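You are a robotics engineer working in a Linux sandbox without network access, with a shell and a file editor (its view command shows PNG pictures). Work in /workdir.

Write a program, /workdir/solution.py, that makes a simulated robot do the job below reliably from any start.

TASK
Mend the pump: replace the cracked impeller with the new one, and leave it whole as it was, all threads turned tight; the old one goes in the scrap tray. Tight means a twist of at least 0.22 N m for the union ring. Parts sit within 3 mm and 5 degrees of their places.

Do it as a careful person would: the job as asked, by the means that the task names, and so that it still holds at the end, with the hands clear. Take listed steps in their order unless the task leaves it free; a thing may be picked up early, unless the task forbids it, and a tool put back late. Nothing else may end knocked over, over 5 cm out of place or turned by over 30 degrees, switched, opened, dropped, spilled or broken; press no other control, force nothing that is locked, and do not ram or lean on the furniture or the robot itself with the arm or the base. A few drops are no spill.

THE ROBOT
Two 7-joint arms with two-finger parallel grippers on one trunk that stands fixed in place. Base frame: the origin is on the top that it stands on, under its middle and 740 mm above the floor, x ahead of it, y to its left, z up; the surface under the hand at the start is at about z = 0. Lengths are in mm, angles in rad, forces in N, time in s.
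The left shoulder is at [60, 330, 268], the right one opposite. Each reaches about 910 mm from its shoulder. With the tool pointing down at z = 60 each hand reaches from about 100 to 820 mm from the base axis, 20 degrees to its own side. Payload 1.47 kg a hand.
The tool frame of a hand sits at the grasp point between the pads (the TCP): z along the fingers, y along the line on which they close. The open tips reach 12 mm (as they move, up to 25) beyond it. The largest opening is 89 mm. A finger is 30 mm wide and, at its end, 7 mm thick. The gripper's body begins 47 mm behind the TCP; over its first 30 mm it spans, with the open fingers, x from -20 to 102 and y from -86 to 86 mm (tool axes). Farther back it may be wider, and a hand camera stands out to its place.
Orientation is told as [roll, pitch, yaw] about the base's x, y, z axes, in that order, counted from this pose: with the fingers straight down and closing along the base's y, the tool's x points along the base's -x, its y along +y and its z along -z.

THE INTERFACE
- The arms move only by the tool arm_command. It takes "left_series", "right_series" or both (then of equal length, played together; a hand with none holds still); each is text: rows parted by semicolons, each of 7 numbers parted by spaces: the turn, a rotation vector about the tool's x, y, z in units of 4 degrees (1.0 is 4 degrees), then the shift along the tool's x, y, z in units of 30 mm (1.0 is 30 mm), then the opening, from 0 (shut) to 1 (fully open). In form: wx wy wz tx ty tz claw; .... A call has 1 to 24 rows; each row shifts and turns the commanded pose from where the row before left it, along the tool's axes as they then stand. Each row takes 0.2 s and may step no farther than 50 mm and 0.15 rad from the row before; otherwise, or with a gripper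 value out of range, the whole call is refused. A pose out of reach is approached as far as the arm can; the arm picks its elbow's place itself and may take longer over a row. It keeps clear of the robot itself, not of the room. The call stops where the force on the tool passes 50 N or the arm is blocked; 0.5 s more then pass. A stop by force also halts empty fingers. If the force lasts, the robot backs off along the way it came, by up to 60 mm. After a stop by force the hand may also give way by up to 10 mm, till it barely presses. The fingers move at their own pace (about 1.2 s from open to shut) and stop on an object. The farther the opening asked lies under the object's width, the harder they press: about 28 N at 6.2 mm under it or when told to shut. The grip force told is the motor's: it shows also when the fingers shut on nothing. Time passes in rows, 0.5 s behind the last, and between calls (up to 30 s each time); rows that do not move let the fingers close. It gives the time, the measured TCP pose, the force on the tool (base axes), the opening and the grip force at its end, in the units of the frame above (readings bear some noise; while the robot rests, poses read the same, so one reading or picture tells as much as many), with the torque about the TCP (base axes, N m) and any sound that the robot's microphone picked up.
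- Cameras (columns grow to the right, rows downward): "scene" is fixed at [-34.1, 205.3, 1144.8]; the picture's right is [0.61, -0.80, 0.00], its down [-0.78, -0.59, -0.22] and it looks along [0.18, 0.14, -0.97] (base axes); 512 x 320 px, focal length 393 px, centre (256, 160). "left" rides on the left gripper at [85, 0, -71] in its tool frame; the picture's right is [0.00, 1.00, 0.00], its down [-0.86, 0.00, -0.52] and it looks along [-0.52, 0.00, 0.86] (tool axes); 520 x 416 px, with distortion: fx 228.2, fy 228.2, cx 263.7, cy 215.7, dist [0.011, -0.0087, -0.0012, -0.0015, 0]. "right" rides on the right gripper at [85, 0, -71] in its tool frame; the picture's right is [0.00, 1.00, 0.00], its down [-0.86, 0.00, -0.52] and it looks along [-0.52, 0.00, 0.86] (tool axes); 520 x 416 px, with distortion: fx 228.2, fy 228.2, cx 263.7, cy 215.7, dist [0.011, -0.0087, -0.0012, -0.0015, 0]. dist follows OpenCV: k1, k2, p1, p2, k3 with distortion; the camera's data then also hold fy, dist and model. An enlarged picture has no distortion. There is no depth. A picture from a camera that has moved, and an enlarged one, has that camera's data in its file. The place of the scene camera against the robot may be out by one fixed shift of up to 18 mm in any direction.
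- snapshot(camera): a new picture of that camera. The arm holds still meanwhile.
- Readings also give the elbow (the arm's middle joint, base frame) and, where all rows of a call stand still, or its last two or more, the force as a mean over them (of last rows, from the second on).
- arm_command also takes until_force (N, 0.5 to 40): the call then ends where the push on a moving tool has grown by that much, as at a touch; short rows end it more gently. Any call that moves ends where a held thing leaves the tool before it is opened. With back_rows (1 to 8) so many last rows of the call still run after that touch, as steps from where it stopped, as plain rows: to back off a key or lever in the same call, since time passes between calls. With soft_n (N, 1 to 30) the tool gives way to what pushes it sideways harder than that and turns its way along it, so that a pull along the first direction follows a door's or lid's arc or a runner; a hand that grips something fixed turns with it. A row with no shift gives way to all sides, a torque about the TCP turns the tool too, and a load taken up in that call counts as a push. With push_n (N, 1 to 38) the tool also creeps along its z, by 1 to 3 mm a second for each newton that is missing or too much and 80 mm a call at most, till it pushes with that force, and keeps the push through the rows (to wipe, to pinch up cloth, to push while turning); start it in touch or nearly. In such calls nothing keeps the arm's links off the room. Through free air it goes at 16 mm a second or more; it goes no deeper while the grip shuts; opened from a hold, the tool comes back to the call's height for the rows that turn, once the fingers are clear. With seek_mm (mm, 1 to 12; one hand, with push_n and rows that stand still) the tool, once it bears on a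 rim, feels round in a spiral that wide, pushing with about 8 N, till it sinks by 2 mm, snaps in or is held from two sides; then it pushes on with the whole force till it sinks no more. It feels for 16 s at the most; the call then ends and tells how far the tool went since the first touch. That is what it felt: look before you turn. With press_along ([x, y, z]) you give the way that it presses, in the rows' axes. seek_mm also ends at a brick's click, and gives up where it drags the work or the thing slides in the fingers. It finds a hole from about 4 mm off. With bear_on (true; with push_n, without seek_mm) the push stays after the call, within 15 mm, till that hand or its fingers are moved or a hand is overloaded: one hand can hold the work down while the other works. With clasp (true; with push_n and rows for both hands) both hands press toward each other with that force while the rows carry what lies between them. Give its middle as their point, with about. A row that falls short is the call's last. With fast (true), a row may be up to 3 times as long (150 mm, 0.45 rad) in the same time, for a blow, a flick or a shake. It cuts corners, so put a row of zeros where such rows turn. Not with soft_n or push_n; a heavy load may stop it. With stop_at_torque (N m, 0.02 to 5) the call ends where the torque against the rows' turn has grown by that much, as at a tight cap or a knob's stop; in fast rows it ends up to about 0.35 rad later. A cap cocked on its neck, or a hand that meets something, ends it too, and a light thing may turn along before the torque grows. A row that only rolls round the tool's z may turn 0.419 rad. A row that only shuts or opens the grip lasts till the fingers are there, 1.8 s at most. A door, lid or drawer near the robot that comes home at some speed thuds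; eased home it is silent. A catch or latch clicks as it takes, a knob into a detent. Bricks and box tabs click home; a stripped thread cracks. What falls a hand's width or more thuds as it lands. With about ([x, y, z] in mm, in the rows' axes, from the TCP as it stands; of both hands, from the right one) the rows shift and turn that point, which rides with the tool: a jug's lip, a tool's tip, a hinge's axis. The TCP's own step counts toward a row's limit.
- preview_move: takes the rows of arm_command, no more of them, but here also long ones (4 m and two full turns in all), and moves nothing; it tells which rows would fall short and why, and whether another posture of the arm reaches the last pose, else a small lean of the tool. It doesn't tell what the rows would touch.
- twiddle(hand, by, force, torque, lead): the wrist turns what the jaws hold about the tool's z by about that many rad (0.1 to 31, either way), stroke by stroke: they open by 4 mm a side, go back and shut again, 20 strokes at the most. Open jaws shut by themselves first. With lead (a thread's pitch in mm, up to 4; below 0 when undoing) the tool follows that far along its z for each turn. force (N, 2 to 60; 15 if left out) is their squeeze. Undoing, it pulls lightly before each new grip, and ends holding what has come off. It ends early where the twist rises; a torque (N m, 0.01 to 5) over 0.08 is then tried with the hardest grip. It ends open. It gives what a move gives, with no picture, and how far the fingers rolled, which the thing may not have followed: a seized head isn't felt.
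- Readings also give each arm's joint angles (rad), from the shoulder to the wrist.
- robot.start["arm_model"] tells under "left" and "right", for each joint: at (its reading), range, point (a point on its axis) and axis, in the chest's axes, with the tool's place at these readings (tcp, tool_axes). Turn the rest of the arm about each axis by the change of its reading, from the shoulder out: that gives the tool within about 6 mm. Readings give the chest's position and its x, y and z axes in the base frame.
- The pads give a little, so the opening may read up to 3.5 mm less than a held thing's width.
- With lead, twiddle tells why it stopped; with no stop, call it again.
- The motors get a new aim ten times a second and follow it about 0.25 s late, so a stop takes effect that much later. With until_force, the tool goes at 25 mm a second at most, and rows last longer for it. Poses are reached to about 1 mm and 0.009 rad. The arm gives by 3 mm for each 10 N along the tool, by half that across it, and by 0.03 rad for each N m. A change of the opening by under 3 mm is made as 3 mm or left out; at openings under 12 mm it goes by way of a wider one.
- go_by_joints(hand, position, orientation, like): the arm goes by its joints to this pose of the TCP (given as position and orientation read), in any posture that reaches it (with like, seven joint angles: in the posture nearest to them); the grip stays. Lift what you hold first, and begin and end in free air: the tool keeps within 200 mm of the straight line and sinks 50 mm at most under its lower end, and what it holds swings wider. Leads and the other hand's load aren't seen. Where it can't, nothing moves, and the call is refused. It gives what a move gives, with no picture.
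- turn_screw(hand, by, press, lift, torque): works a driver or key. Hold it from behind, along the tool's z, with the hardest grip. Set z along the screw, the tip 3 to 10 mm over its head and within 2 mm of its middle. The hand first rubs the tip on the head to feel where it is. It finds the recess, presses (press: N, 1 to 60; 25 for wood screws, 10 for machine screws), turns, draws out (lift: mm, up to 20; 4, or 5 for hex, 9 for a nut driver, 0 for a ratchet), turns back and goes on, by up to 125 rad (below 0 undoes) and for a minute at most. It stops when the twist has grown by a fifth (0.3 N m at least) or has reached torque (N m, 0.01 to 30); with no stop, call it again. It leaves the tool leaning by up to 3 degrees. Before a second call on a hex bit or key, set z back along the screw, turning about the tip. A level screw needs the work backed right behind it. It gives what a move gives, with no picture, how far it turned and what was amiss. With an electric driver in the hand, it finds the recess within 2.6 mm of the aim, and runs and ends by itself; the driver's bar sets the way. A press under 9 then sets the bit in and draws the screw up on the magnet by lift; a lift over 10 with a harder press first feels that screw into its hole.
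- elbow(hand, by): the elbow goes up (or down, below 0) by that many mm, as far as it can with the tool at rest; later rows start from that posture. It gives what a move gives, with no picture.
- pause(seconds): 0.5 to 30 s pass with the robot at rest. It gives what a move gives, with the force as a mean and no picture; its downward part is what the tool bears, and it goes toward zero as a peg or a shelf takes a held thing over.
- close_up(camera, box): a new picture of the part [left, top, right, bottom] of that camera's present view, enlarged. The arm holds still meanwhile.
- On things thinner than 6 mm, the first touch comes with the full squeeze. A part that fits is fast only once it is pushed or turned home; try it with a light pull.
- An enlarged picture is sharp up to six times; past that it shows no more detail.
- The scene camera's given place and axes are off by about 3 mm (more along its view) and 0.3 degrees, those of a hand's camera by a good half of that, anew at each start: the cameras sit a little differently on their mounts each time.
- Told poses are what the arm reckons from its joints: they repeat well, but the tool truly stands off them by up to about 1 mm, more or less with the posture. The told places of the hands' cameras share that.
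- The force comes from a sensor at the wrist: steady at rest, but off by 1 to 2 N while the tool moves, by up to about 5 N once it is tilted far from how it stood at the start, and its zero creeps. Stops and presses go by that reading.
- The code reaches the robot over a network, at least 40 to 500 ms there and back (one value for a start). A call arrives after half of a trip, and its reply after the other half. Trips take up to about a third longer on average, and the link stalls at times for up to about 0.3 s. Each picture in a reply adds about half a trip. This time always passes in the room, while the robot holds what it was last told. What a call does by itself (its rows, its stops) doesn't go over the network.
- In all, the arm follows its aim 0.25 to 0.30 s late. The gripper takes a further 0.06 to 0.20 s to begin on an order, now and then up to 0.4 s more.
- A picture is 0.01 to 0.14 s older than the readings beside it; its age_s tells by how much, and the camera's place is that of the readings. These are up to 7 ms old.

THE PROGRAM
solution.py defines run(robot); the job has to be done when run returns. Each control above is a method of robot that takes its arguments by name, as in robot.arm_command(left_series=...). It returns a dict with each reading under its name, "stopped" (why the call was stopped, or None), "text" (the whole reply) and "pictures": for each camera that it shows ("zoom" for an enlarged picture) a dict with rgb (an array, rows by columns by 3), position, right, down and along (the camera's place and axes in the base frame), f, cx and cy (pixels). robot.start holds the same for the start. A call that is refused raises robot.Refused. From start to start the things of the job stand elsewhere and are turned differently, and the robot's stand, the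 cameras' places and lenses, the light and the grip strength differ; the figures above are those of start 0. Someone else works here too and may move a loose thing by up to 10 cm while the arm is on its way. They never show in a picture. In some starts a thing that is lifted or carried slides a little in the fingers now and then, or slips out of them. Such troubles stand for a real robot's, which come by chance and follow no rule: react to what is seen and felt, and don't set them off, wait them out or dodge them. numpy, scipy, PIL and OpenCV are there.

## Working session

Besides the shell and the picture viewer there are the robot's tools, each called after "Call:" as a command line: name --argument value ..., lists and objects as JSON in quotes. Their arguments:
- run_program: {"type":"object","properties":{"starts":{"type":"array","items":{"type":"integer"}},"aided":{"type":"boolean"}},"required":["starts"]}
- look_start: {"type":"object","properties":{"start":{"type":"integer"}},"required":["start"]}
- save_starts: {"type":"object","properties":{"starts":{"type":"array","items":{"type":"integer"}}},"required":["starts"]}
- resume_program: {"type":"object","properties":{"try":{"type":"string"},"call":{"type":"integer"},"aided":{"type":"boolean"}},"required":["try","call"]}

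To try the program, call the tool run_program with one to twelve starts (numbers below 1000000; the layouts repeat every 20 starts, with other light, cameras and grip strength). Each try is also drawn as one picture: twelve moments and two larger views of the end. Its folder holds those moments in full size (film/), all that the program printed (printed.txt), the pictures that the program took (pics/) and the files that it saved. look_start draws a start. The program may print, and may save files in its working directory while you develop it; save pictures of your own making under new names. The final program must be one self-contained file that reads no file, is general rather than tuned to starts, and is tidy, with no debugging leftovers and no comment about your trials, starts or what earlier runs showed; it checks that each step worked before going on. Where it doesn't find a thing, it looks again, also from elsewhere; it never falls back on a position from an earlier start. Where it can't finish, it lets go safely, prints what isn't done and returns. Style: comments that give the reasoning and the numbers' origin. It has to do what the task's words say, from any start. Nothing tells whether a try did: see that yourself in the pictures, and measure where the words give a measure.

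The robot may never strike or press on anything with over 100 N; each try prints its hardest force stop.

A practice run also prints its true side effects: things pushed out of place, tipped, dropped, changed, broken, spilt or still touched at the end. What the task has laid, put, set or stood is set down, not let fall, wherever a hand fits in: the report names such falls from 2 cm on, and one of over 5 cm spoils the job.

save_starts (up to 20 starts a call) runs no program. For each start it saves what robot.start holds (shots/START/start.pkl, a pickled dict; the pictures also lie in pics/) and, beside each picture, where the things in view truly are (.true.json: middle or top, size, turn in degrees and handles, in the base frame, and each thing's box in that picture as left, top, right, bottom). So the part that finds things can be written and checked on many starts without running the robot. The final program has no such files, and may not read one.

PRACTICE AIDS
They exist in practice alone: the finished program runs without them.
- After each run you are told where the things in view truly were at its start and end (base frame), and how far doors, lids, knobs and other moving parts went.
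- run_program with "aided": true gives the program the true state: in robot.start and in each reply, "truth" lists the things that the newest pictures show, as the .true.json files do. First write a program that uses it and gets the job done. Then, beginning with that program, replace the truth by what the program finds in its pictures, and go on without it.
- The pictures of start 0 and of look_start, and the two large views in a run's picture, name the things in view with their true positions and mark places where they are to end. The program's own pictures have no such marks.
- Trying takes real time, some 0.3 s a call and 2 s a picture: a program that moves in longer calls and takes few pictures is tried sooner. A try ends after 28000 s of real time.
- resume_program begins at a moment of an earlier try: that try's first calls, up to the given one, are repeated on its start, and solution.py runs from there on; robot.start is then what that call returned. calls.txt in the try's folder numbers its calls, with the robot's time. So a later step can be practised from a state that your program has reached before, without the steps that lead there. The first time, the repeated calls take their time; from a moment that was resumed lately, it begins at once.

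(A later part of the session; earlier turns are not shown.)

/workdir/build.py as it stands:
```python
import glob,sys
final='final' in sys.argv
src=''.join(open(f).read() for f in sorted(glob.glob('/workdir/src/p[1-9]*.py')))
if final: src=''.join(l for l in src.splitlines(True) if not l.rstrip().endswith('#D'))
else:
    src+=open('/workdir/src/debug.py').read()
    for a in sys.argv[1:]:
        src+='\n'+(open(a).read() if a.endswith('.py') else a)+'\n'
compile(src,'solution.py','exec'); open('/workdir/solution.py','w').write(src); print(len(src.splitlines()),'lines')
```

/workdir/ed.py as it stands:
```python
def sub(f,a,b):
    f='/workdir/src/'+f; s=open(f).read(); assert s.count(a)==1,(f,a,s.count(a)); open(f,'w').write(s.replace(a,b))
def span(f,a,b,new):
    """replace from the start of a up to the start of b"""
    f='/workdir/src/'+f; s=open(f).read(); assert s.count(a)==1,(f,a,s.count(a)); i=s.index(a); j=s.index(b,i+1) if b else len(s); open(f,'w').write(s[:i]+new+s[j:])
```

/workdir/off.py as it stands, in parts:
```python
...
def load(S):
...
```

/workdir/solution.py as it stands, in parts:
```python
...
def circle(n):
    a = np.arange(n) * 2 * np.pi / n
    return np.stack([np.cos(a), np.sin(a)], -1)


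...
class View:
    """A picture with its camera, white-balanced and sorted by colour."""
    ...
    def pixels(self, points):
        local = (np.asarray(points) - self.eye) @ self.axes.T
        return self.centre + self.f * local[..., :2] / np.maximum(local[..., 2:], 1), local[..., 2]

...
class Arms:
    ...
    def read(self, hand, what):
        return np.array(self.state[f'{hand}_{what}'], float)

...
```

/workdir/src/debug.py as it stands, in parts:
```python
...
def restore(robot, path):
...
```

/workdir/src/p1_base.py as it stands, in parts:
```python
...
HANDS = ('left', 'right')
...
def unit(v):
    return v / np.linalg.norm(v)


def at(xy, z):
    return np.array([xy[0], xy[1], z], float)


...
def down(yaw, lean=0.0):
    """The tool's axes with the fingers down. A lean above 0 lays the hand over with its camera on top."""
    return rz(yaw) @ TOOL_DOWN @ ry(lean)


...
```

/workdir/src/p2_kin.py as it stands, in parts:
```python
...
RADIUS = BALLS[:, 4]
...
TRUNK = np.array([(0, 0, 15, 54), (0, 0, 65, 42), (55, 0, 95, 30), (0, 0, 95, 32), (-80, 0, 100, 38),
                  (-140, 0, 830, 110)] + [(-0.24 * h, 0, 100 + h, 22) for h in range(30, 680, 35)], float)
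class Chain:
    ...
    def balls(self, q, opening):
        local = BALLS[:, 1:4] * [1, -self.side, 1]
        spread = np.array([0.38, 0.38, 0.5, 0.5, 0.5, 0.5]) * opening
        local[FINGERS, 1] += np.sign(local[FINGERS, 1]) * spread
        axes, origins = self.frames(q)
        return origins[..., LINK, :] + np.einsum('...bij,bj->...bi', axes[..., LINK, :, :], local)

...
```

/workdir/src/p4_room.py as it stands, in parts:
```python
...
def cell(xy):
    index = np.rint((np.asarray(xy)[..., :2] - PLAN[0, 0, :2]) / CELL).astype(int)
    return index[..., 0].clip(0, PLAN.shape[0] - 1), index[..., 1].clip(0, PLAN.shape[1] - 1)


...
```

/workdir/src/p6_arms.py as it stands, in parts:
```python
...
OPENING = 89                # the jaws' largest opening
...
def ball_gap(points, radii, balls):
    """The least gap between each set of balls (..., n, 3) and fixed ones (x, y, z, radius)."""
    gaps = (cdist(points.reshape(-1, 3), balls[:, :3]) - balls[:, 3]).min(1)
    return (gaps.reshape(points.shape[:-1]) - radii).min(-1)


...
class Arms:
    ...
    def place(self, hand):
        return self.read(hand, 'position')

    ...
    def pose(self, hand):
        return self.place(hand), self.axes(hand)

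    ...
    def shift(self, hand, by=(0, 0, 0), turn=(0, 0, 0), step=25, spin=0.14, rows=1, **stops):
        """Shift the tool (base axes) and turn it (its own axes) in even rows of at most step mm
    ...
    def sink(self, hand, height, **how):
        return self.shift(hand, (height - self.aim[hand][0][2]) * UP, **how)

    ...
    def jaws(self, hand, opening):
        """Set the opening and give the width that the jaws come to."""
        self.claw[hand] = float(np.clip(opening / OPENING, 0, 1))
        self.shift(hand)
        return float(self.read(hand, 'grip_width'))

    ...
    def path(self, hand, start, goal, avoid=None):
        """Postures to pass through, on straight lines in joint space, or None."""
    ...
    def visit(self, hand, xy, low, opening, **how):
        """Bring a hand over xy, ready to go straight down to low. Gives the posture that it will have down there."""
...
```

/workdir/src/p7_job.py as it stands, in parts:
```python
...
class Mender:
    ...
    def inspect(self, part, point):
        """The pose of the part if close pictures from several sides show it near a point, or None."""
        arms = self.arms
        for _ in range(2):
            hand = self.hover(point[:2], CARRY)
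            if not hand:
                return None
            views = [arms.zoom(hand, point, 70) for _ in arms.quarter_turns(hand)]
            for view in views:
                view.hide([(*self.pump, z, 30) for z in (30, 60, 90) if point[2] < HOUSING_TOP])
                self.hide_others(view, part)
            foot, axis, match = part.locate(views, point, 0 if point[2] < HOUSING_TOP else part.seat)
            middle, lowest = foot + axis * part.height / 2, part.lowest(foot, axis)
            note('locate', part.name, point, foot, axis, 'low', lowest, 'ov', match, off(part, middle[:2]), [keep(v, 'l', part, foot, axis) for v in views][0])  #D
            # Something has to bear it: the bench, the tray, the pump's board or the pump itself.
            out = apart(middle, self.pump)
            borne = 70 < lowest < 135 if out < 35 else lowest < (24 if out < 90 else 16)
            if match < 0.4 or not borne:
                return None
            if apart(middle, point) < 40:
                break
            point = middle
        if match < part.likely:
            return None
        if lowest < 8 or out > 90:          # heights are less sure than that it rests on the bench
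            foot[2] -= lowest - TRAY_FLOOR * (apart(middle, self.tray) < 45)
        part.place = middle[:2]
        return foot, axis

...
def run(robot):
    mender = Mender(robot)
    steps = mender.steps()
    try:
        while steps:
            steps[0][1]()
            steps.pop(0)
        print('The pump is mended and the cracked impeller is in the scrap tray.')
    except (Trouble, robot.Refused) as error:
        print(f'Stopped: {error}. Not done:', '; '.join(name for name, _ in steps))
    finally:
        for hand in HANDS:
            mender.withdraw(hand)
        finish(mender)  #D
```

```bash
cd /workdir && cat > /tmp/e1.py <<'EOF'
import sys; sys.path.insert(0,'/workdir')
from ed import *
sub('p7_job.py', """        if match < part.likely:
            return None
""", """        if match < part.likely + 0.1 * arms.room.covered[cell(middle)]:     # the leaflet has drawings of the parts
            return None
""")
sub('p7_job.py', """    except (Trouble, robot.Refused) as error:
""", """    except Exception as error:      # whatever it is, the hands have to let go safely
""")
EOF
python /tmp/e1.py && python build.py && cat lg.py | head -30
```

```text
1667 lines
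import sys,glob,re
# lg.py first_run_number [regex to keep | -regex to drop]
n=sys.argv[1].split('-'); pat=sys.argv[2] if len(sys.argv)>2 else '-undo|screw|visit|pull'
for d in sorted(glob.glob('runs/*')):
    k=int(d[5:8])
    if int(n[0])<=k<=int(n[-1]):
        try: L=open(d+'/log.txt').read().splitlines()
        except FileNotFoundError: L=[]
        L=[l for l in L if (not re.search(pat[1:],l) if pat[0]=='-' else re.search(pat,l))]
        if L: print('==',d)
        for l in L: print(re.sub(r' +',' ',l.replace('array',''))[:int(sys.argv[3]) if len(sys.argv)>3 else 170])
```

Call:
run_program --starts '[104,22,28,44,12,15]' --aided true

```text
start 104: the program ran to its end; ended at 724 s after 473 calls; force stops 0; side effects: none; picture: runs/041_start104/film.png
truly, at the start (base frame, mm): new impeller middle [172.0, 267.0, 24.0], turned 60.0 degrees; pump cover middle [260.0, 300.0, 133.0], turned 90.0 degrees; union ring middle [260.0, 300.0, 111.0], turned 90.0 degrees; scrap top [545.0, -160.0, 4.0], turned 89.0 degrees
truly, at the end (base frame, mm): new impeller middle [260.0, 300.0, 102.0], turned 67.0 degrees; pump cover middle [260.0, 300.0, 133.0], turned 86.0 degrees; union ring middle [260.0, 300.0, 111.0], turned 87.0 degrees; cracked impeller middle [553.0, -160.0, 28.0], turned 12.0 degrees; scrap top [545.0, -160.0, 4.0], turned 89.0 degrees; leaflet middle [60.0, 633.0, 133.0], turned 88.0 degrees
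The new impeller has slipped out of the fingers.
The cover has slipped out of the fingers.
The pump is mended and the cracked impeller is in the scrap tray.
calls 473 time 724.4

start 22: the program ran to its end; ended at 633 s after 401 calls; force stops 0; side effects: none; picture: runs/041_start22/film.png
truly, at the start (base frame, mm): new impeller middle [163.0, 258.0, 24.0], turned -104.0 degrees; pump cover middle [110.0, 150.0, 133.0], turned 90.0 degrees; union ring middle [110.0, 150.0, 111.0], turned 90.0 degrees; scrap top [395.0, -310.0, 4.0], turned 89.0 degrees
truly, at the end (base frame, mm): new impeller middle [110.0, 150.0, 102.0], turned -56.0 degrees; pump cover middle [110.0, 150.0, 133.0], turned 93.0 degrees; union ring middle [110.0, 150.0, 111.0], turned 97.0 degrees; cracked impeller middle [395.0, -312.0, 28.0], turned -1.0 degrees; scrap top [395.0, -310.0, 4.0], turned 89.0 degrees; leaflet middle [-146.0, 346.0, 133.0], turned 101.0 degrees
The new impeller has slipped out of the fingers.
The pump is mended and the cracked impeller is in the scrap tray.
calls 401 time 632.5

start 28: the program ran to its end; ended at 695 s after 408 calls; force stops 0; side effects: none; picture: runs/041_start28/film.png
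truly, at the start (base frame, mm): new impeller middle [138.0, 224.0, 24.0], turned -130.0 degrees; pump cover middle [10.0, 150.0, 133.0], turned 90.0 degrees; union ring middle [10.0, 150.0, 111.0], turned 90.0 degrees; scrap top [295.0, -310.0, 4.0], turned 89.0 degrees
truly, at the end (base frame, mm): pump cover middle [10.0, 150.0, 133.0], turned 87.0 degrees; union ring middle [10.0, 150.0, 111.0], turned 84.0 degrees; leaflet middle [-223.0, 332.0, 133.0], turned 108.0 degrees
The cracked impeller has slipped out of the fingers.
The pump is mended and the cracked impeller is in the scrap tray.
calls 402 time 694.7

start 44: the program ran to its end; ended at 633 s after 368 calls; force stops 0; side effects: none; picture: runs/041_start44/film.png
truly, at the start (base frame, mm): new impeller middle [172.0, 267.0, 24.0], turned 60.0 degrees; pump cover middle [260.0, 300.0, 133.0], turned 90.0 degrees; union ring middle [260.0, 300.0, 111.0], turned 90.0 degrees; scrap top [545.0, -160.0, 4.0], turned 89.0 degrees
truly, at the end (base frame, mm): new impeller middle [260.0, 300.0, 102.0], turned 44.0 degrees; pump cover middle [261.0, 300.0, 133.0], turned 90.0 degrees; union ring middle [260.0, 300.0, 111.0], turned 85.0 degrees; cracked impeller middle [545.0, -159.0, 28.0], turned 12.0 degrees; scrap top [545.0, -160.0, 4.0], turned 89.0 degrees; leaflet middle [60.0, 633.0, 133.0], turned 88.0 degrees
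The pump is mended and the cracked impeller is in the scrap tray.
calls 368 time 633.3

start 12: the program ran to its end; ended at 685 s after 376 calls; force stops 0; side effects: none; picture: runs/041_start12/film.png
truly, at the start (base frame, mm): new impeller middle [313.0, 430.0, 24.0], turned -3.0 degrees; pump cover middle [160.0, 200.0, 133.0], turned 90.0 degrees; union ring middle [160.0, 200.0, 111.0], turned 90.0 degrees; scrap top [445.0, -260.0, 4.0], turned 89.0 degrees
truly, at the end (base frame, mm): new impeller middle [160.0, 200.0, 102.0], turned -51.0 degrees; pump cover middle [160.0, 200.0, 133.0], turned 71.0 degrees; union ring middle [160.0, 200.0, 111.0], turned 88.0 degrees; cracked impeller middle [447.0, -258.0, 28.0], turned 59.0 degrees; scrap top [445.0, -260.0, 4.0], turned 89.0 degrees; leaflet middle [-144.0, 425.0, 133.0], turned 94.0 degrees
The pump is mended and the cracked impeller is in the scrap tray.
calls 376 time 685.0

start 15: the program ran to its end; ended at 308 s after 179 calls; force stops 0; side effects: hb impeller old was dropped, not set down; picture: runs/041_start15/film.png
truly, at the start (base frame, mm): new impeller middle [186.0, -143.0, 24.0], turned -148.0 degrees; pump cover middle [113.0, -170.0, 133.0], turned 135.0 degrees; union ring middle [113.0, -170.0, 111.0], turned 135.0 degrees; scrap top [640.0, -293.0, 4.0], turned 134.0 degrees
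truly, at the end (base frame, mm): new impeller middle [231.0, -159.0, 16.0], turned -121.0 degrees; pump cover middle [316.0, -121.0, 27.0], turned 125.0 degrees; union ring middle [196.0, 0.0, 9.0], turned -84.0 degrees; cracked impeller middle [51.0, -35.0, 16.0], turned -20.0 degrees; scrap top [640.0, -293.0, 4.0], turned 134.0 degrees; leaflet middle [-233.0, -216.0, 133.0], turned 124.0 degrees
The cracked impeller has slipped out of the fingers.
Stopped: the cracked impeller lies where no hand can take it. Not done: scrap the cracked impeller; fit the new impeller; put the cover on; screw the union ring tight
calls 179 time 307.4
```

```bash
cd /workdir && grep -v -E "undo|screw" runs/041_start15/log.txt | sed 's/array//g; s/  */ /g' | cut -c1-220 | tail -50
```

```text
 15 17 survey [ 120. -165.] [ 633.75 -291.25 2.36] [ 190. -140.]
 15 17 visit right [ 120. -165.] slack 5.85 [ 1.88 -1.39 -0.74 3.07 -0.73 1.44 -0.52] 3
 22 28 measure union ring [ 112.7 -169.71] 0.96 off (([-0.3 , 0.29]), 0) k01m
 24 30 measure union ring [ 112.7 -169.71] 0.95 off (([-0.3 , 0.29]), 0) k02m
 24 30 visit right [ 112.7 -169.71] slack 1.66 [ 1.87 -1.42 -0.7 3.09 -0.69 1.45 -0.52] 2
 28 37 feel union ring 144.50 0.50
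 85 134 bias [ 0.2 -0.29 0. ] pump off (([0.05, 0.35]), 0)
 85 134 visit right [195. 0.] slack 22.43 [ 2.75 -1.15 -1.64 2.54 -1.38 1.19 -2.62] 2
 85 134 make way left [ 1.59 -0.34 0.9 1.74 0. 1.55 2.51] 86.02 263.87 3
 87 139 travel ended None [ 1.03 0.59 0.18 -0.06 -0.78 0.26 0.77]
 87 139 make way left [ 1.43 -0.48 1.1 1.54 0.14 1.42 2.51] 96.27 252.81 2
 96 150 ground [195. 0.] 113 113 305 true (([ 0.24, -0.18, 2.1 ]), 0)
 99 157 set down union ring [ 0.6 -0.2 1.4] [0.1 0.1 0.5]
101 161 visit right [ 113.05 -169.65] slack 1.80 [ 1.87 -1.42 -0.7 3.09 -0.69 1.46 -0.52] 2
108 173 feel cover 184.30 -0.70
116 187 pull [ 112.7 -169.2 205. ] [-0.2 -0.3 -0.6] None
116 187 visit right [ 315. -120.] slack 42.52 [ 2.15 -1.37 -1.48 2.62 -1.4 1.44 -0.73] 2
124 196 ground [ 315. -120.] 172 174 305 true (([-0.9 , -0.22, 3.59]), 0)
127 203 set down cover [0.1 0.3 4.3] [ 0. -0.3 0.9]
129 207 visit right [ 113.05 -169.65] slack 1.80 [ 1.87 -1.42 -0.7 3.09 -0.69 1.46 -0.52] 2
135 216 feel cracked impeller 150.40 -0.60
143 230 pull [ 113.5 -170. 182.6] [-0.4 -0.2 -1. ] None
143 230 visit right [ 633.75 -291.25] slack 45.31 [ 2.25 -1.23 -1.75 1.69 -1.25 1.36 -0.31] 2
146 233 > go_by_joints ['stopped (right hand): the held thing left the tool; the commanded pose is now the measured one']
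146 233 LOST cracked impeller [ 169.7 -136. ]
146 233 visit right [ 169.7 -136. ] slack 44.29 [ 2.2 -1.19 -0.54 2.39 -0.52 1.85 -0.52] 2
159 253 visit right [ 55. -45.] slack 40.49 [ 2.11 -0.71 -0.46 2.66 -0.33 1.16 2.41] 2
162 256 locate cracked impeller [ 55. -45. 20.] [ 59.2 -12.03 11.16] [-0.36 -0.9 0.24] low 0.00 ov 0.82 (([-0.5 , 1.37]), 76) k03l
162 256 rake cracked impeller 1 -17.76 right [ 43.58 -81.6 ] [-0.84 0. -0.54] [40. 69.28 0. ]
163 270 visit right [ 43.58 -81.6 ] slack -5.85 [ 2.38 -1.61 -1.96 2.66 -0.93 1.2 -1.49] 2
169 285 visit right [ 50.5 -33.63] slack 31.65 [ 2.54 -0.83 -0.6 2.27 -0.43 1.6 -1.57] 2
173 289 visit right [ 50. -45.] slack 25.53 [ 2.84 -1.2 -0.92 2.59 -0.84 1.56 -2.83] 2
176 293 locate cracked impeller [ 50. -45. 20.] [ 18.22 -43.87 11.16] [0.96 0.13 0.24] low -0.00 ov 0.83 (([-9.71, -5.73]), 76) k04l
```

View /workdir/runs/041_start15/film.png

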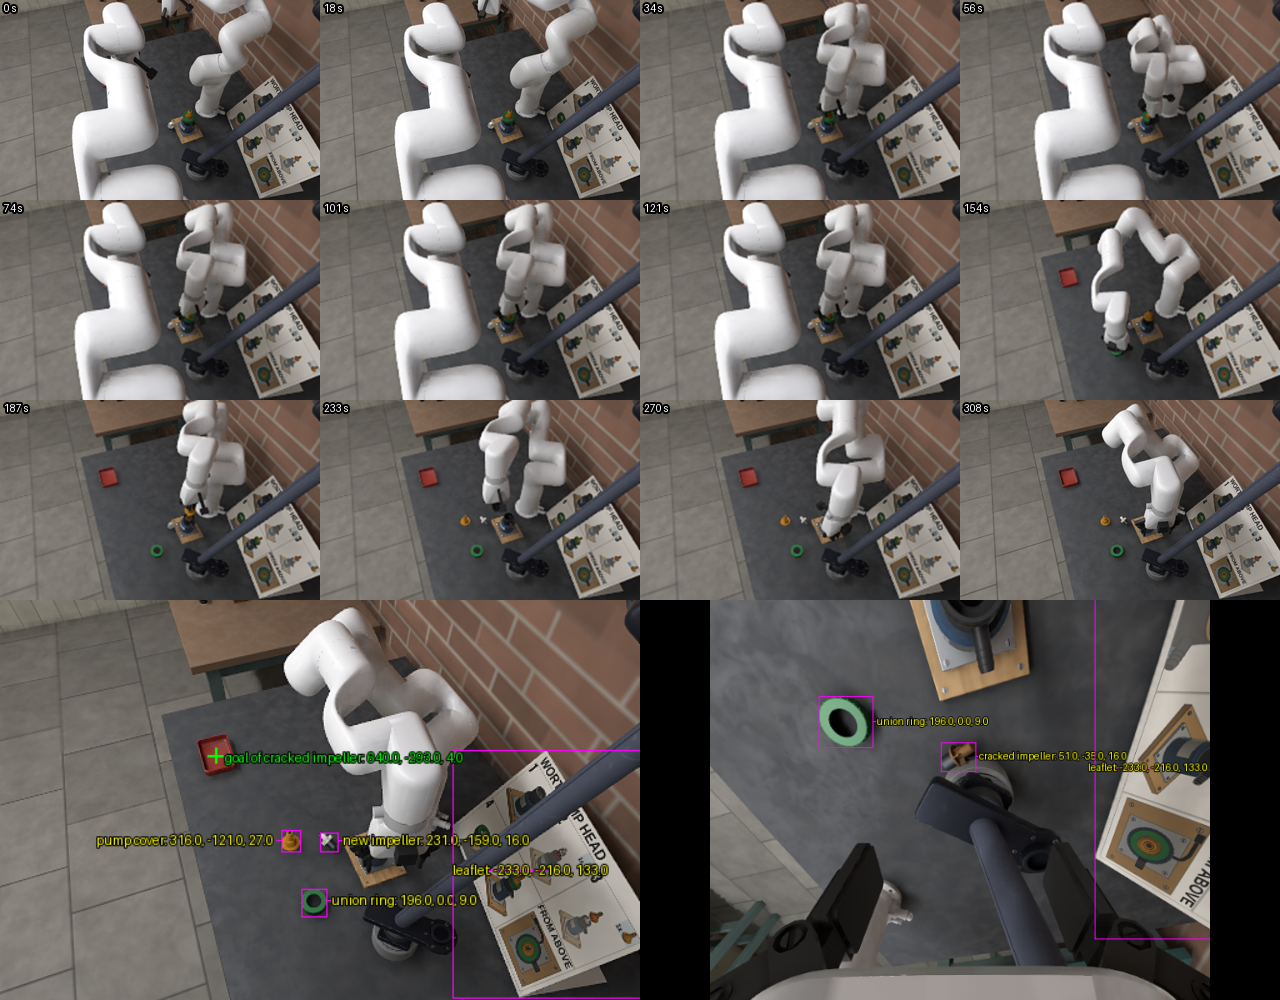

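```bash
cd /workdir && ls runs/041_start15 runs/041_start15/pics | head -80; sed -n 140,179p runs/041_start15/trace.txt | cut -c1-260
```

```text
runs/041_start15:
calls.txt
cp_held_cov_116.gz
cp_held_cra_143.gz
cp_held_uni_85.gz
film
film.png
k01m.jpg
k01m.pkl
k02m.jpg
k02m.pkl
k03l.jpg
k03l.pkl
k04l.jpg
k04l.pkl
log.txt
pics
printed.txt
solution.py
trace.txt
views_159.gz
views_173.gz

runs/041_start15/pics:
000_left.json
000_left.png
000_right.json
000_right.png
000_scene.json
000_scene.png
001_left.json
001_left.png
003_left.json
003_left.png
006_left.json
006_left.png
008_left.json
008_left.png
009_right.json
009_right.png
012_right.json
012_right.png
014_right.json
014_right.png
017_right.json
017_right.png
018_scene.json
018_scene.png
027_zoom.json
027_zoom.png
029_zoom.json
029_zoom.png
119_right.json
119_right.png
151_right.json
151_right.png
180_right.json
180_right.png
182_right.json
182_right.png
185_right.json
185_right.png
190_right.json
190_right.png
191_scene.json
191_scene.png
194_zoom.json
194_zoom.png
206_right.json
206_right.png
207_scene.json
207_scene.png
210_zoom.json
210_zoom.png
156 250.5 go_ r n1 [0.0 0.0 0.0 | 0.0 0.0 0.0]  p 170.4 -136.4 329.8 o 0.1 0.1 -141.0 F 0.1 -0.4 0.0 T 0.07 0.02 -0.01 w 88.8 g 0 q 1.94 -1.06 -0.46 2.41 -0.40 1.73 0.95 
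157 253.2 go_ r n1 [0.0 0.0 0.0 | 0.0 0.0 0.0]  p 170.2 -136.6 329.4 o 0.0 0.1 128.3 F -0.3 -0.9 -0.3 T 0.15 -0.05 -0.01 w 88.8 g 0 q 1.97 -1.08 -0.47 2.41 -0.42 1.75 2.56 
160 255.4 go_ r n1 [0.0 0.0 0.0 | 0.0 0.0 0.0]  p 55.4 -45.1 205.0 o 0.3 0.1 150.0 F 0.1 0.1 -0.3 T 0.00 0.01 -0.02 w 88.8 g 0 q 2.16 -0.72 -0.50 2.65 -0.35 1.18 2.43 
161 256.3 arm r n1 [0.0 0.0 0.0 | 0.0 0.0 0.0]  p 55.3 -45.1 204.8 o 0.2 -0.1 149.9 F -0.2 -0.3 -0.1 T 0.06 -0.03 -0.02 w 88.8 g 0 q 2.16 -0.73 -0.50 2.65 -0.35 1.18 2.43 
163 270.2 arm r n1 [0.0 0.0 0.0 | 0.0 0.0 0.0]  p 55.4 -45.1 204.8 o 0.2 -0.1 149.9 F 0.0 -0.5 0.2 T 0.09 0.00 -0.02 w 13.5 g 0 q 2.16 -0.73 -0.50 2.65 -0.35 1.18 2.43 
164 272.4 go_ r n1 [0.0 0.0 0.0 | 0.0 0.0 0.0]  p 80.5 -57.0 221.7 o -13.3 -11.6 -143.5 F -0.3 -0.4 -0.1 T 0.08 -0.04 -0.03 w 13.5 g 0 q 2.26 -1.07 -0.82 2.67 -0.43 1.26 1.23 
165 274.8 go_ r n1 [0.0 0.0 0.0 | 0.0 0.0 0.0]  p 77.1 -71.5 215.9 o -34.8 13.2 -79.1 F -0.5 -0.8 1.0 T 0.12 -0.17 -0.09 w 13.5 g 0 q 2.25 -1.28 -1.07 2.69 -0.39 1.28 -0.08 
166 277.0 go_ r n1 [0.0 0.0 0.0 | 0.0 0.0 0.0]  p 41.4 -86.0 204.5 o 0.0 57.4 0.4 F -0.7 -1.1 1.2 T 0.13 -0.22 -0.14 w 13.5 g 0 q 2.35 -1.61 -1.38 2.70 -0.46 1.36 -1.29 
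167 282.5 arm r n24 [0.0 0.0 0.0 | -99.1 0.0 63.3] {'until_force': 5} p 42.3 -85.5 87.1 o -0.2 57.3 0.1 F -0.8 -1.2 1.2 T 0.14 -0.23 -0.15 w 13.5 g 0 q 2.34 -1.54 -1.78 2.72 -0.74 1.22 -1.47 
168 283.7 arm r n11 [0.0 0.0 0.0 | -45.4 0.0 29.0] {'until_force': 5} p 42.2 -85.5 83.8 o -0.3 57.2 0.0 F -0.5 -0.8 2.1 T 0.06 -0.26 -0.10 w 13.5 g 0 q 2.35 -1.54 -1.79 2.72 -0.75 1.21 -1.48 STOP
169 285.4 arm r n5 [0.0 0.0 0.0 | 101.9 -0.3 -65.7]  p 42.3 -86.6 205.6 o 0.0 57.1 0.2 F -0.6 -1.5 0.8 T 0.16 -0.16 -0.18 w 13.5 g 0 q 2.34 -1.59 -1.37 2.70 -0.45 1.35 -1.30 
170 287.2 go_ r n1 [0.0 0.0 0.0 | 0.0 0.0 0.0]  p 49.7 -33.4 330.0 o -0.2 -0.1 30.2 F 0.0 -0.1 0.2 T 0.03 0.00 -0.01 w 13.5 g 0 q 2.47 -0.79 -0.56 2.28 -0.39 1.57 -1.62 
171 289.1 arm r n1 [0.0 0.0 0.0 | 0.0 0.0 0.0]  p 50.0 -33.5 329.7 o -0.1 0.0 30.2 F 0.1 -0.1 0.1 T 0.04 0.01 -0.02 w 88.8 g 0 q 2.47 -0.79 -0.57 2.28 -0.39 1.57 -1.62 
174 292.0 go_ r n1 [0.0 0.0 0.0 | 0.0 0.0 0.0]  p 49.7 -44.9 204.3 o 0.1 0.0 120.1 F 0.1 -0.5 -0.1 T 0.08 0.02 -0.02 w 88.8 g 0 q 2.79 -1.15 -0.91 2.60 -0.80 1.51 -2.87 
175 292.9 arm r n1 [0.0 0.0 0.0 | 0.0 0.0 0.0]  p 50.0 -45.1 204.7 o 0.1 0.0 119.9 F 0.1 -0.3 -0.2 T 0.05 0.03 -0.02 w 88.8 g 0 q 2.79 -1.15 -0.91 2.60 -0.80 1.51 -2.87 
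177 304.7 arm l n1 [0.0 0.0 0.0 | 0.0 0.0 0.0]  p -388.6 153.8 497.9 o 26.7 -7.5 175.0 F 0.3 -0.1 0.1 T 0.02 0.04 -0.02 w 88.8 g 0 q 1.39 -0.51 1.10 1.54 0.18 1.43 2.49 
178 305.5 arm r n1 [0.0 0.0 0.0 | 0.0 0.0 0.0]  p 50.0 -45.1 204.7 o 0.1 0.0 119.9 F -0.1 -0.4 -0.2 T 0.06 -0.02 -0.02 w 88.8 g 0 q 2.79 -1.15 -0.91 2.60 -0.80 1.51 -2.87 
179 307.4 arm r n2 [0.0 0.0 0.0 | 0.0 0.1 -30.7] {'until_force': 15} p 49.7 -45.1 235.8 o 0.1 0.0 119.9 F -0.1 -0.4 0.1 T 0.05 -0.01 -0.02 w 88.8 g 0 q 2.80 -1.13 -0.84 2.53 -0.73 1.57 -2.88 
```

```bash
cd /workdir && d=runs/041_start15; python mont.py pics/m1.png 3 $d/k03l.jpg $d/k04l.jpg $d/pics/206_right.png $d/pics/180_right.png $d/pics/182_right.png $d/pics/185_right.png; cat mont.py
```

```text
import sys, cv2, numpy as np
# mont.py out cols [rot] files...
out, cols = sys.argv[1], int(sys.argv[2]); fs = sys.argv[3:]
rot = False; sc=1
while fs[0].startswith('-'):
    if fs[0]=='-r': rot=True
    else: sc=float(fs[0][2:])
    fs=fs[1:]
ims=[cv2.imread(f) for f in fs]
if rot: ims=[i[::-1,::-1].copy() for i in ims]
if sc!=1: ims=[cv2.resize(i,None,fx=sc,fy=sc,interpolation=cv2.INTER_AREA if sc<1 else cv2.INTER_CUBIC) for i in ims]
H=max(i.shape[0] for i in ims); W=max(i.shape[1] for i in ims)
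rows=(len(ims)+cols-1)//cols
M=np.zeros((rows*H,cols*W,3),np.uint8)
for k,(i,f) in enumerate(zip(ims,fs)):
    cv2.putText(i,'/'.join(f.split('/')[-3::2])[-24:-4],(3,14),0,0.45,(0,255,255),1)
    M[k//cols*H:k//cols*H+i.shape[0],k%cols*W:k%cols*W+i.shape[1]]=i
cv2.imwrite(out,M)
```

View /workdir/pics/m1.png

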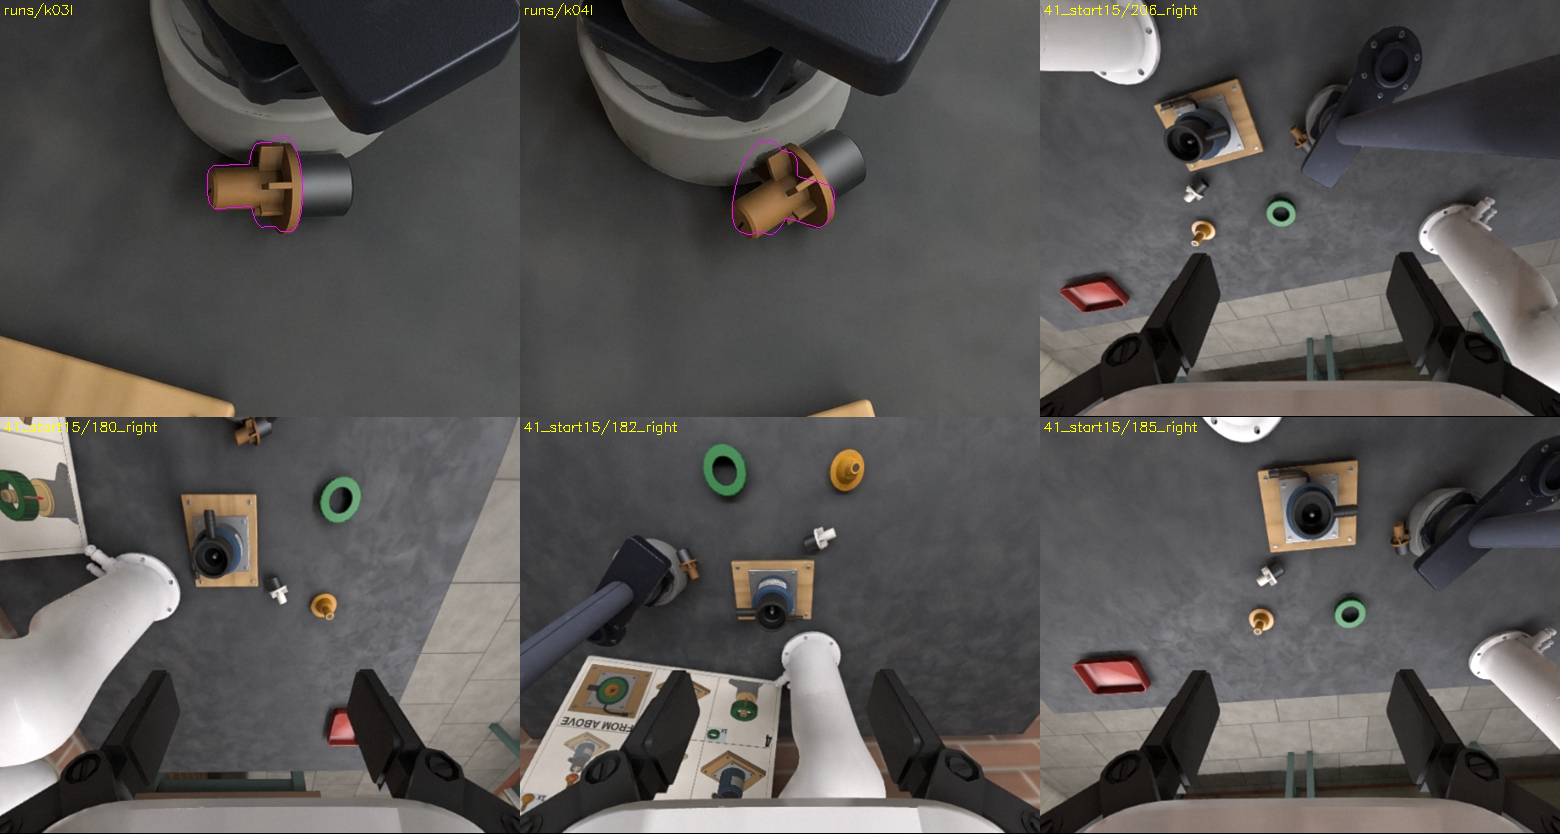

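```bash
cd /workdir && grep -E "^14[3-7] " runs/041_start15/trace.txt | cut -c1-200; cat src/x_lost2.py src/x_go.py; cat t_grip.py; cat > /tmp/tr.py <<'EOF'
import sys,json,cv2,numpy as np
sys.path.insert(0,'/workdir')
import solution as S
d='runs/041_start15/pics/'
outs=[]
for n in ['194_zoom','210_zoom','206_right','185_right','182_right','191_scene']:
    j=json.load(open(d+n+'.json')); j['rgb']=cv2.imread(d+n+'.png')[:,:,::-1]
    v=S.View(j); im=(v.rgb[:,:,::-1]*1.6).clip(0,255).astype(np.uint8).copy()
    sc=1 if 'zoom' in n else (3 if 'right' in n else 5)
    c=v.pixels(np.array([0,0,60.]))[0] if sc>1 else np.array([260,208])
    M=np.array([[sc,0,260-sc*c[0]],[0,sc,208-sc*c[1]]],float); im=cv2.warpAffine(im,M,(520,416),flags=cv2.INTER_CUBIC)
    def poly(P,col):
        uv=v.pixels(np.array(P,float))[0]*sc+M[:,2]; cv2.polylines(im,[np.int32(uv*16)],True,col,1,cv2.LINE_AA,4)
    exec(open('/tmp/shape.py').read())
    outs.append(im)
cv2.imwrite('pics/m2.png',np.vstack([np.hstack(outs[:3]),np.hstack(outs[3:])]))
EOF
cat > /tmp/shape.py <<'EOF'
for z in (0,28): poly([(*(45*p),z) for p in S.circle(40)],(0,255,255))
for z in (90,100): poly([(82,22,z),(82,-22,z),(-50,-22,z),(-50,22,z)],(255,0,255))
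EOF
python /tmp/tr.py
```

```text
143 229.8 arm r n23 [0.0 0.0 0.0 | 0.1 0.2 -46.0]  p 113.5 -170.0 182.6 o 0.2 0.2 -44.7 F -0.4 -0.2 -1.0 T 0.04 -0.06 -0.01 w 14.0 g 28 q 1.89 -1.40 -0.51 2.95 -0.50 1.55 -0.56 
144 231.1 arm r n2 [0.1 0.0 -0.1 | -0.2 -0.5 -21.9]  p 113.0 -170.3 205.1 o -0.1 0.4 -44.2 F 0.3 -0.3 -0.9 T 0.06 0.03 -0.02 w 14.0 g 28 q 1.93 -1.38 -0.47 2.88 -0.46 1.61 -0.56 
145 232.6 arm r n4 [0.1 7.6 7.7 | -12.7 64.8 -4.9]  p 170.1 -135.8 208.9 o -0.7 7.8 -52.1 F -0.3 -0.2 -0.2 T 0.04 -0.05 -0.02 w 12.7 g 1 q 1.86 -1.30 -0.71 2.79 -0.59 1.47 -0.60 
146 233.3 go_ r n1 [0.0 0.0 0.0 | 0.0 0.0 0.0]  p 169.7 -136.0 208.9 o -0.7 7.8 -52.1 F -0.1 -0.6 -0.2 T 0.10 -0.02 -0.02 w 1.9 g 0 q 1.86 -1.30 -0.71 2.79 -0.59 1.47 -0.60 STOP
147 234.7 go_ r n1 [0.0 0.0 0.0 | 0.0 0.0 0.0]  p 170.0 -136.5 329.7 o 0.2 0.1 -45.0 F -0.2 0.0 -0.6 T 0.01 -0.02 -0.01 w 1.9 g 0 q 2.12 -1.15 -0.52 2.40 -0.48 1.80 -0.59 
def run(robot):
    m = restore(robot, CP); a = m.arms
    a.held = dict.fromkeys(HANDS); a.state = robot.start; a.aim = {h: a.pose(h) for h in HANDS}
    a.claw = {h: min(1.0, a.read(h, 'grip_width') / OPENING) for h in HANDS}
    for k, v in OTHERS.items(): getattr(m, k).place = None if v is None else np.array(v, float)
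    part = getattr(m, PART); part.place, part.standing = a.place(m.hand)[:2], False
    try:
        m.transfer(part, lambda: m.put_aside(m.hand, [m.hand]))
        print('done')
    except Trouble as e:
        print('Stopped', e)
    finish(m)
OTHERS = {}
def carry_on(m, first):
    """Go on with the job from a checkpoint at which a part is held; first = index of the step."""
    puts = {1: (m.ring, lambda: m.put_aside(m.hand, [m.hand])), 2: (m.cover, lambda: m.put_aside(m.hand, [m.hand])), 3: (m.old, m.scrap),
            4: (m.new, m.fit_impeller), 5: (m.cover, m.fit_cover), 6: (m.ring, m.fit_ring)}
    try:
        m.transfer(*puts[first], lambda: None)
        for name, step in m.steps()[first + 1:LAST + 1]:
            step()
        print('done')
    except Trouble as e:
        print('Stopped', e)
    for hand in HANDS: m.withdraw(hand)
    finish(m)
LAST = 6
def run(robot):
    carry_on(restore(robot, CP), FIRST)
import sys,glob,gzip,time
exec(open('/workdir/solution.py').read())
def note(*a): pass
class R: Refused=Exception
def setup(cp,name,centre,axis,others={}):
    m=restore(R,cp); a=m.arms; a.held=dict.fromkeys(HANDS); part=getattr(m,name); axis=unit(np.array(axis,float))
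    for k,v in others.items(): getattr(m,k).place=None if v is None else np.array(v,float)
    foot=np.array(centre,float)-axis*part.height/2; foot[2]-=part.lowest(foot,axis); part.place=np.array(centre[:2],float); part.standing=False
    return m,a,part,foot,axis
NAMES_='bench room trunk column self lim str a b c d e f g h i j'.split()
if __name__=='__main__':
  for args in (('runs/037_start53/cp_held_cov*','cover',(64,44,15),(0.88,-0.25,-0.41),dict(new=(309,-100))),('runs/037_start46/cp_held_cra_206*','new',(65,29,16),(0.72,0.64,0.24),{})):
    m,a,part,foot,axis=setup(*args); t=time.time(); g=list(m.grips(part,foot,axis)); print(len(g),round(time.time()-t,1))
    for x in sorted(g,key=lambda x:-x[0])[:5]: print('  ',round(x[0],2),x[1],x[2],x[3][:,2],x[4],np.degrees(x[5][:2]))
    if g: continue
    heading=math.atan2(axis[1],axis[0]); out=[]
    for handle,side,lean,roll in itertools.product(part.handles,(-1,1),range(-75,76,15),(0,-20,20,-35,35,-50,50)):
        axes=Rotation.from_rotvec(np.radians(roll)*axis).as_matrix()@down(heading+np.pi*(side<0),side*np.radians(lean))
        place,hold=part.hold(foot,axis,handle,axes,0)
        if hold>0.2:
            for h in HANDS:
                q=a.chain[h].postures(place,axes,120)
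                if len(q):
                    G=a.gaps(h,q,handle[2]+20,part.place); i=G.min(1).argmax(); out.append((round(G[i].min()),h,handle[2],side,lean,roll,round(hold,2),[(NAMES_[j],round(G[i,j])) for j in np.argsort(G[i])[:3]]))
    for o in sorted(out,reverse=True)[:10]: print('  ',*o)
```

View /workdir/pics/m2.png

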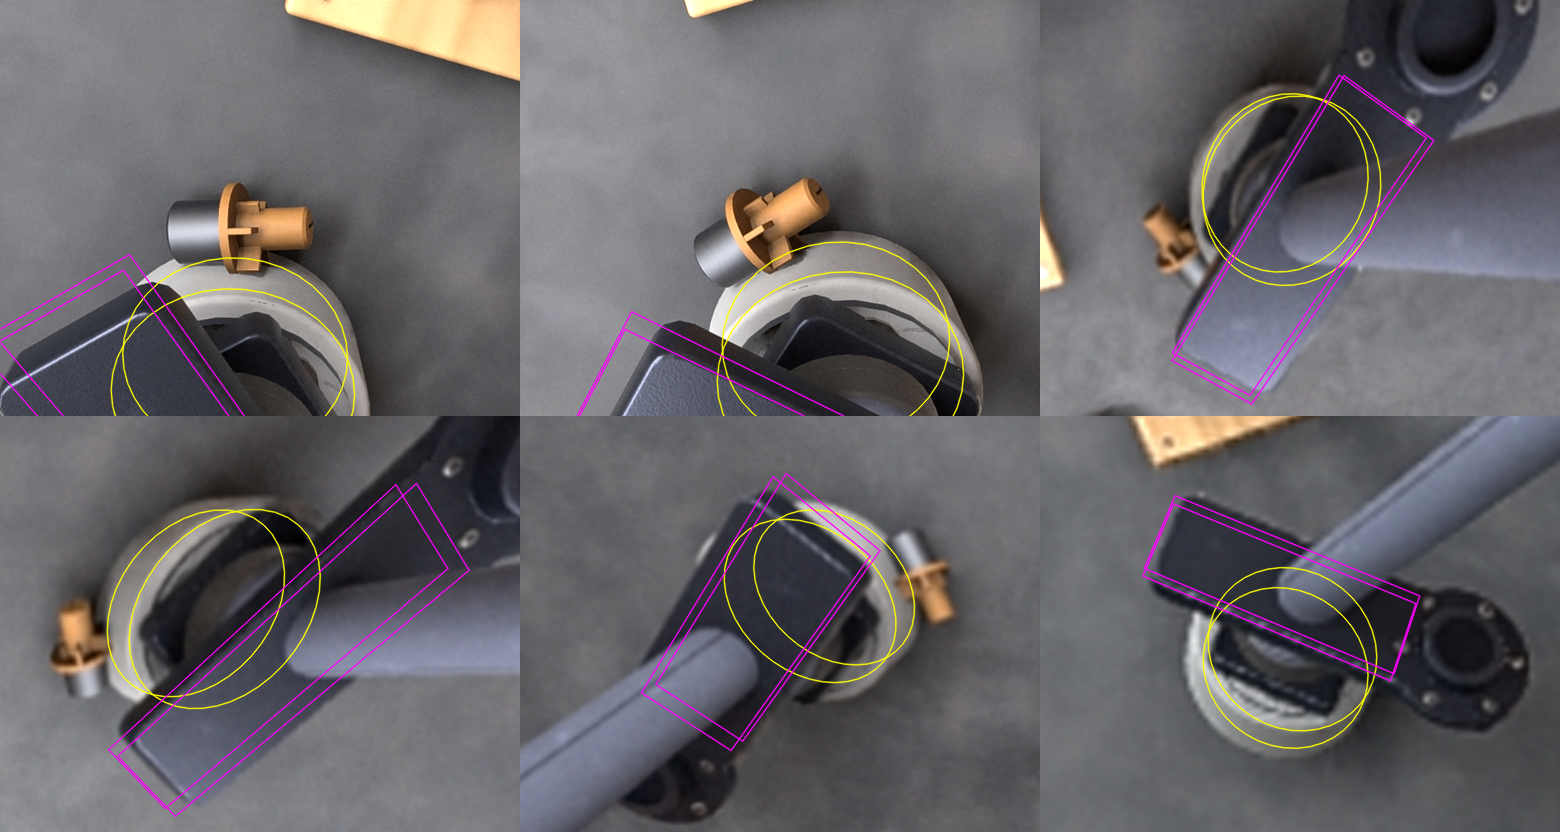

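```bash
cd /workdir && cat > src/x_prev.py <<'EOF'
def run(robot):
    m = restore(robot, CP); a = m.arms
    a.held = dict.fromkeys(HANDS); a.state = robot.start; a.aim = {h: a.pose(h) for h in HANDS}
    a.claw = {h: min(1.0, a.read(h, 'grip_width') / OPENING) for h in HANDS}
    m.new.place = np.array([231., -159]); m.old.place = np.array([51., -35]); m.old.standing = False
    h = 'right'; way = unit(np.array([0.5, 0.86]))
    for opening, yawoff, lean in ((14, 0, 0.0), (14, 0, 0.6), (22, np.pi / 2, 0.0), (62, 0, 0.8)):
        a.jaws(h, opening)
        base = math.atan2(way[1], way[0]) + yawoff
        try:
            a.visit(h, 130 * way, 32, opening, tools=down(np.array([base, base + np.pi]), lean) if lean == 0 else np.array([down(base, lean), down(base + np.pi, -lean)]))
        except Trouble as e:
            print(e); continue
        a.sink(h, 32, step=10, until_force=5)
        axes = a.axes(h); s = axes.T @ at(-4 * way, 0) / 30
        r = robot.preview_move(right_series='; '.join([f'0 0 0 {s[0]:.4f} {s[1]:.4f} {s[2]:.4f} {a.claw[h]:.3f}'] * 24))
        print(opening, yawoff, lean, a.place(h), axes[:, 2], axes[:, 0], [x[:300] for x in r['text'].split('\n')[:3]])
        stop = a.shift(h, at(-90 * way, 0), step=4, until_force=4)
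        print('  went to r', np.hypot(*a.place(h)[:2]).round(1), a.place(h), a.read(h, 'wrist_force'), stop and stop[:200], 'model gap', ball_gap(a.balls(h)[:, :3], RADIUS, TRUNK).round(1))
        a.shift(h, at(40 * way, 0))
EOF
python build.py src/x_prev.py "CP='/workdir/runs/041_start15/cp_held_cra*'"
```

```text
1691 lines
```

Call:
resume_program --try "041_start15" --call 146 --aided true

```text
start 15: the program ran to its end; ended at 272 s after 17 calls; force stops 0; side effects: hb impeller old was dropped, not set down; picture: runs/042_start15/film.png
truly, at the start (base frame, mm): new impeller middle [186.0, -143.0, 24.0], turned -148.0 degrees; pump cover middle [113.0, -170.0, 133.0], turned 135.0 degrees; union ring middle [113.0, -170.0, 111.0], turned 135.0 degrees; scrap top [640.0, -293.0, 4.0], turned 134.0 degrees
truly, at the end (base frame, mm): new impeller middle [231.0, -159.0, 16.0], turned -121.0 degrees; pump cover middle [316.0, -121.0, 27.0], turned 125.0 degrees; union ring middle [196.0, 0.0, 9.0], turned -84.0 degrees; cracked impeller middle [51.0, -35.0, 16.0], turned -20.0 degrees; scrap top [640.0, -293.0, 4.0], turned 134.0 degrees
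14 0 0.0 [ 65.1 109.   32.3] [-0. -0. -1.] [ 0.5   0.86 -0.  ] ["right hand would fall short: row 15, 16, 17, 18, 19, 20, 21, 22, 23, 24 (row 15: the arm would meet the robot's body; short by 4.0 mm and 0.0 rad; no clear posture reaches the last pose from here)"]
  went to r 72.5 [37.5 62.  32.6] [0.  0.2 0.2] it fell short model gap -10.7
the right hand finds no way to (65, 112)
22 1.5707963267948966 0.0 [ 62.3 109.1  30.2] [-0. -0. -1.] [-0.87  0.5   0.  ] ["right hand would fall short: row 9, 10, 11, 12, 13, 14, 15, 16, 17, 18, 19, 20, 21, 22, 23, 24 (row 9: the arm would meet the robot's body; short by 4.0 mm and 0.0 rad; no clear posture reaches the last pose from here)"]
  went to r 96.8 [47.7 84.2 30.5] [ 0.2 -0.2  0.3] it fell short model gap -2.1
the right hand finds no way to (65, 112)
```

```bash
cd /workdir && cat > /tmp/shape.py <<'EOF'
for z,r in ((0,48),(26,48)): poly([(*(r*p),z) for p in S.circle(40)],(0,255,255))
for z in (100,115): poly([(80,21,z),(80,-21,z),(-80,-32,z),(-80,32,z)],(255,0,255))
poly([(*(36*p-(84,0)),115) for p in S.circle(40)],(255,0,255))
poly([(30,30,45),(30,-30,45),(-30,-30,45),(-30,30,45)],(0,255,0))
EOF
python /tmp/tr.py
```

```text
(no output)
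```

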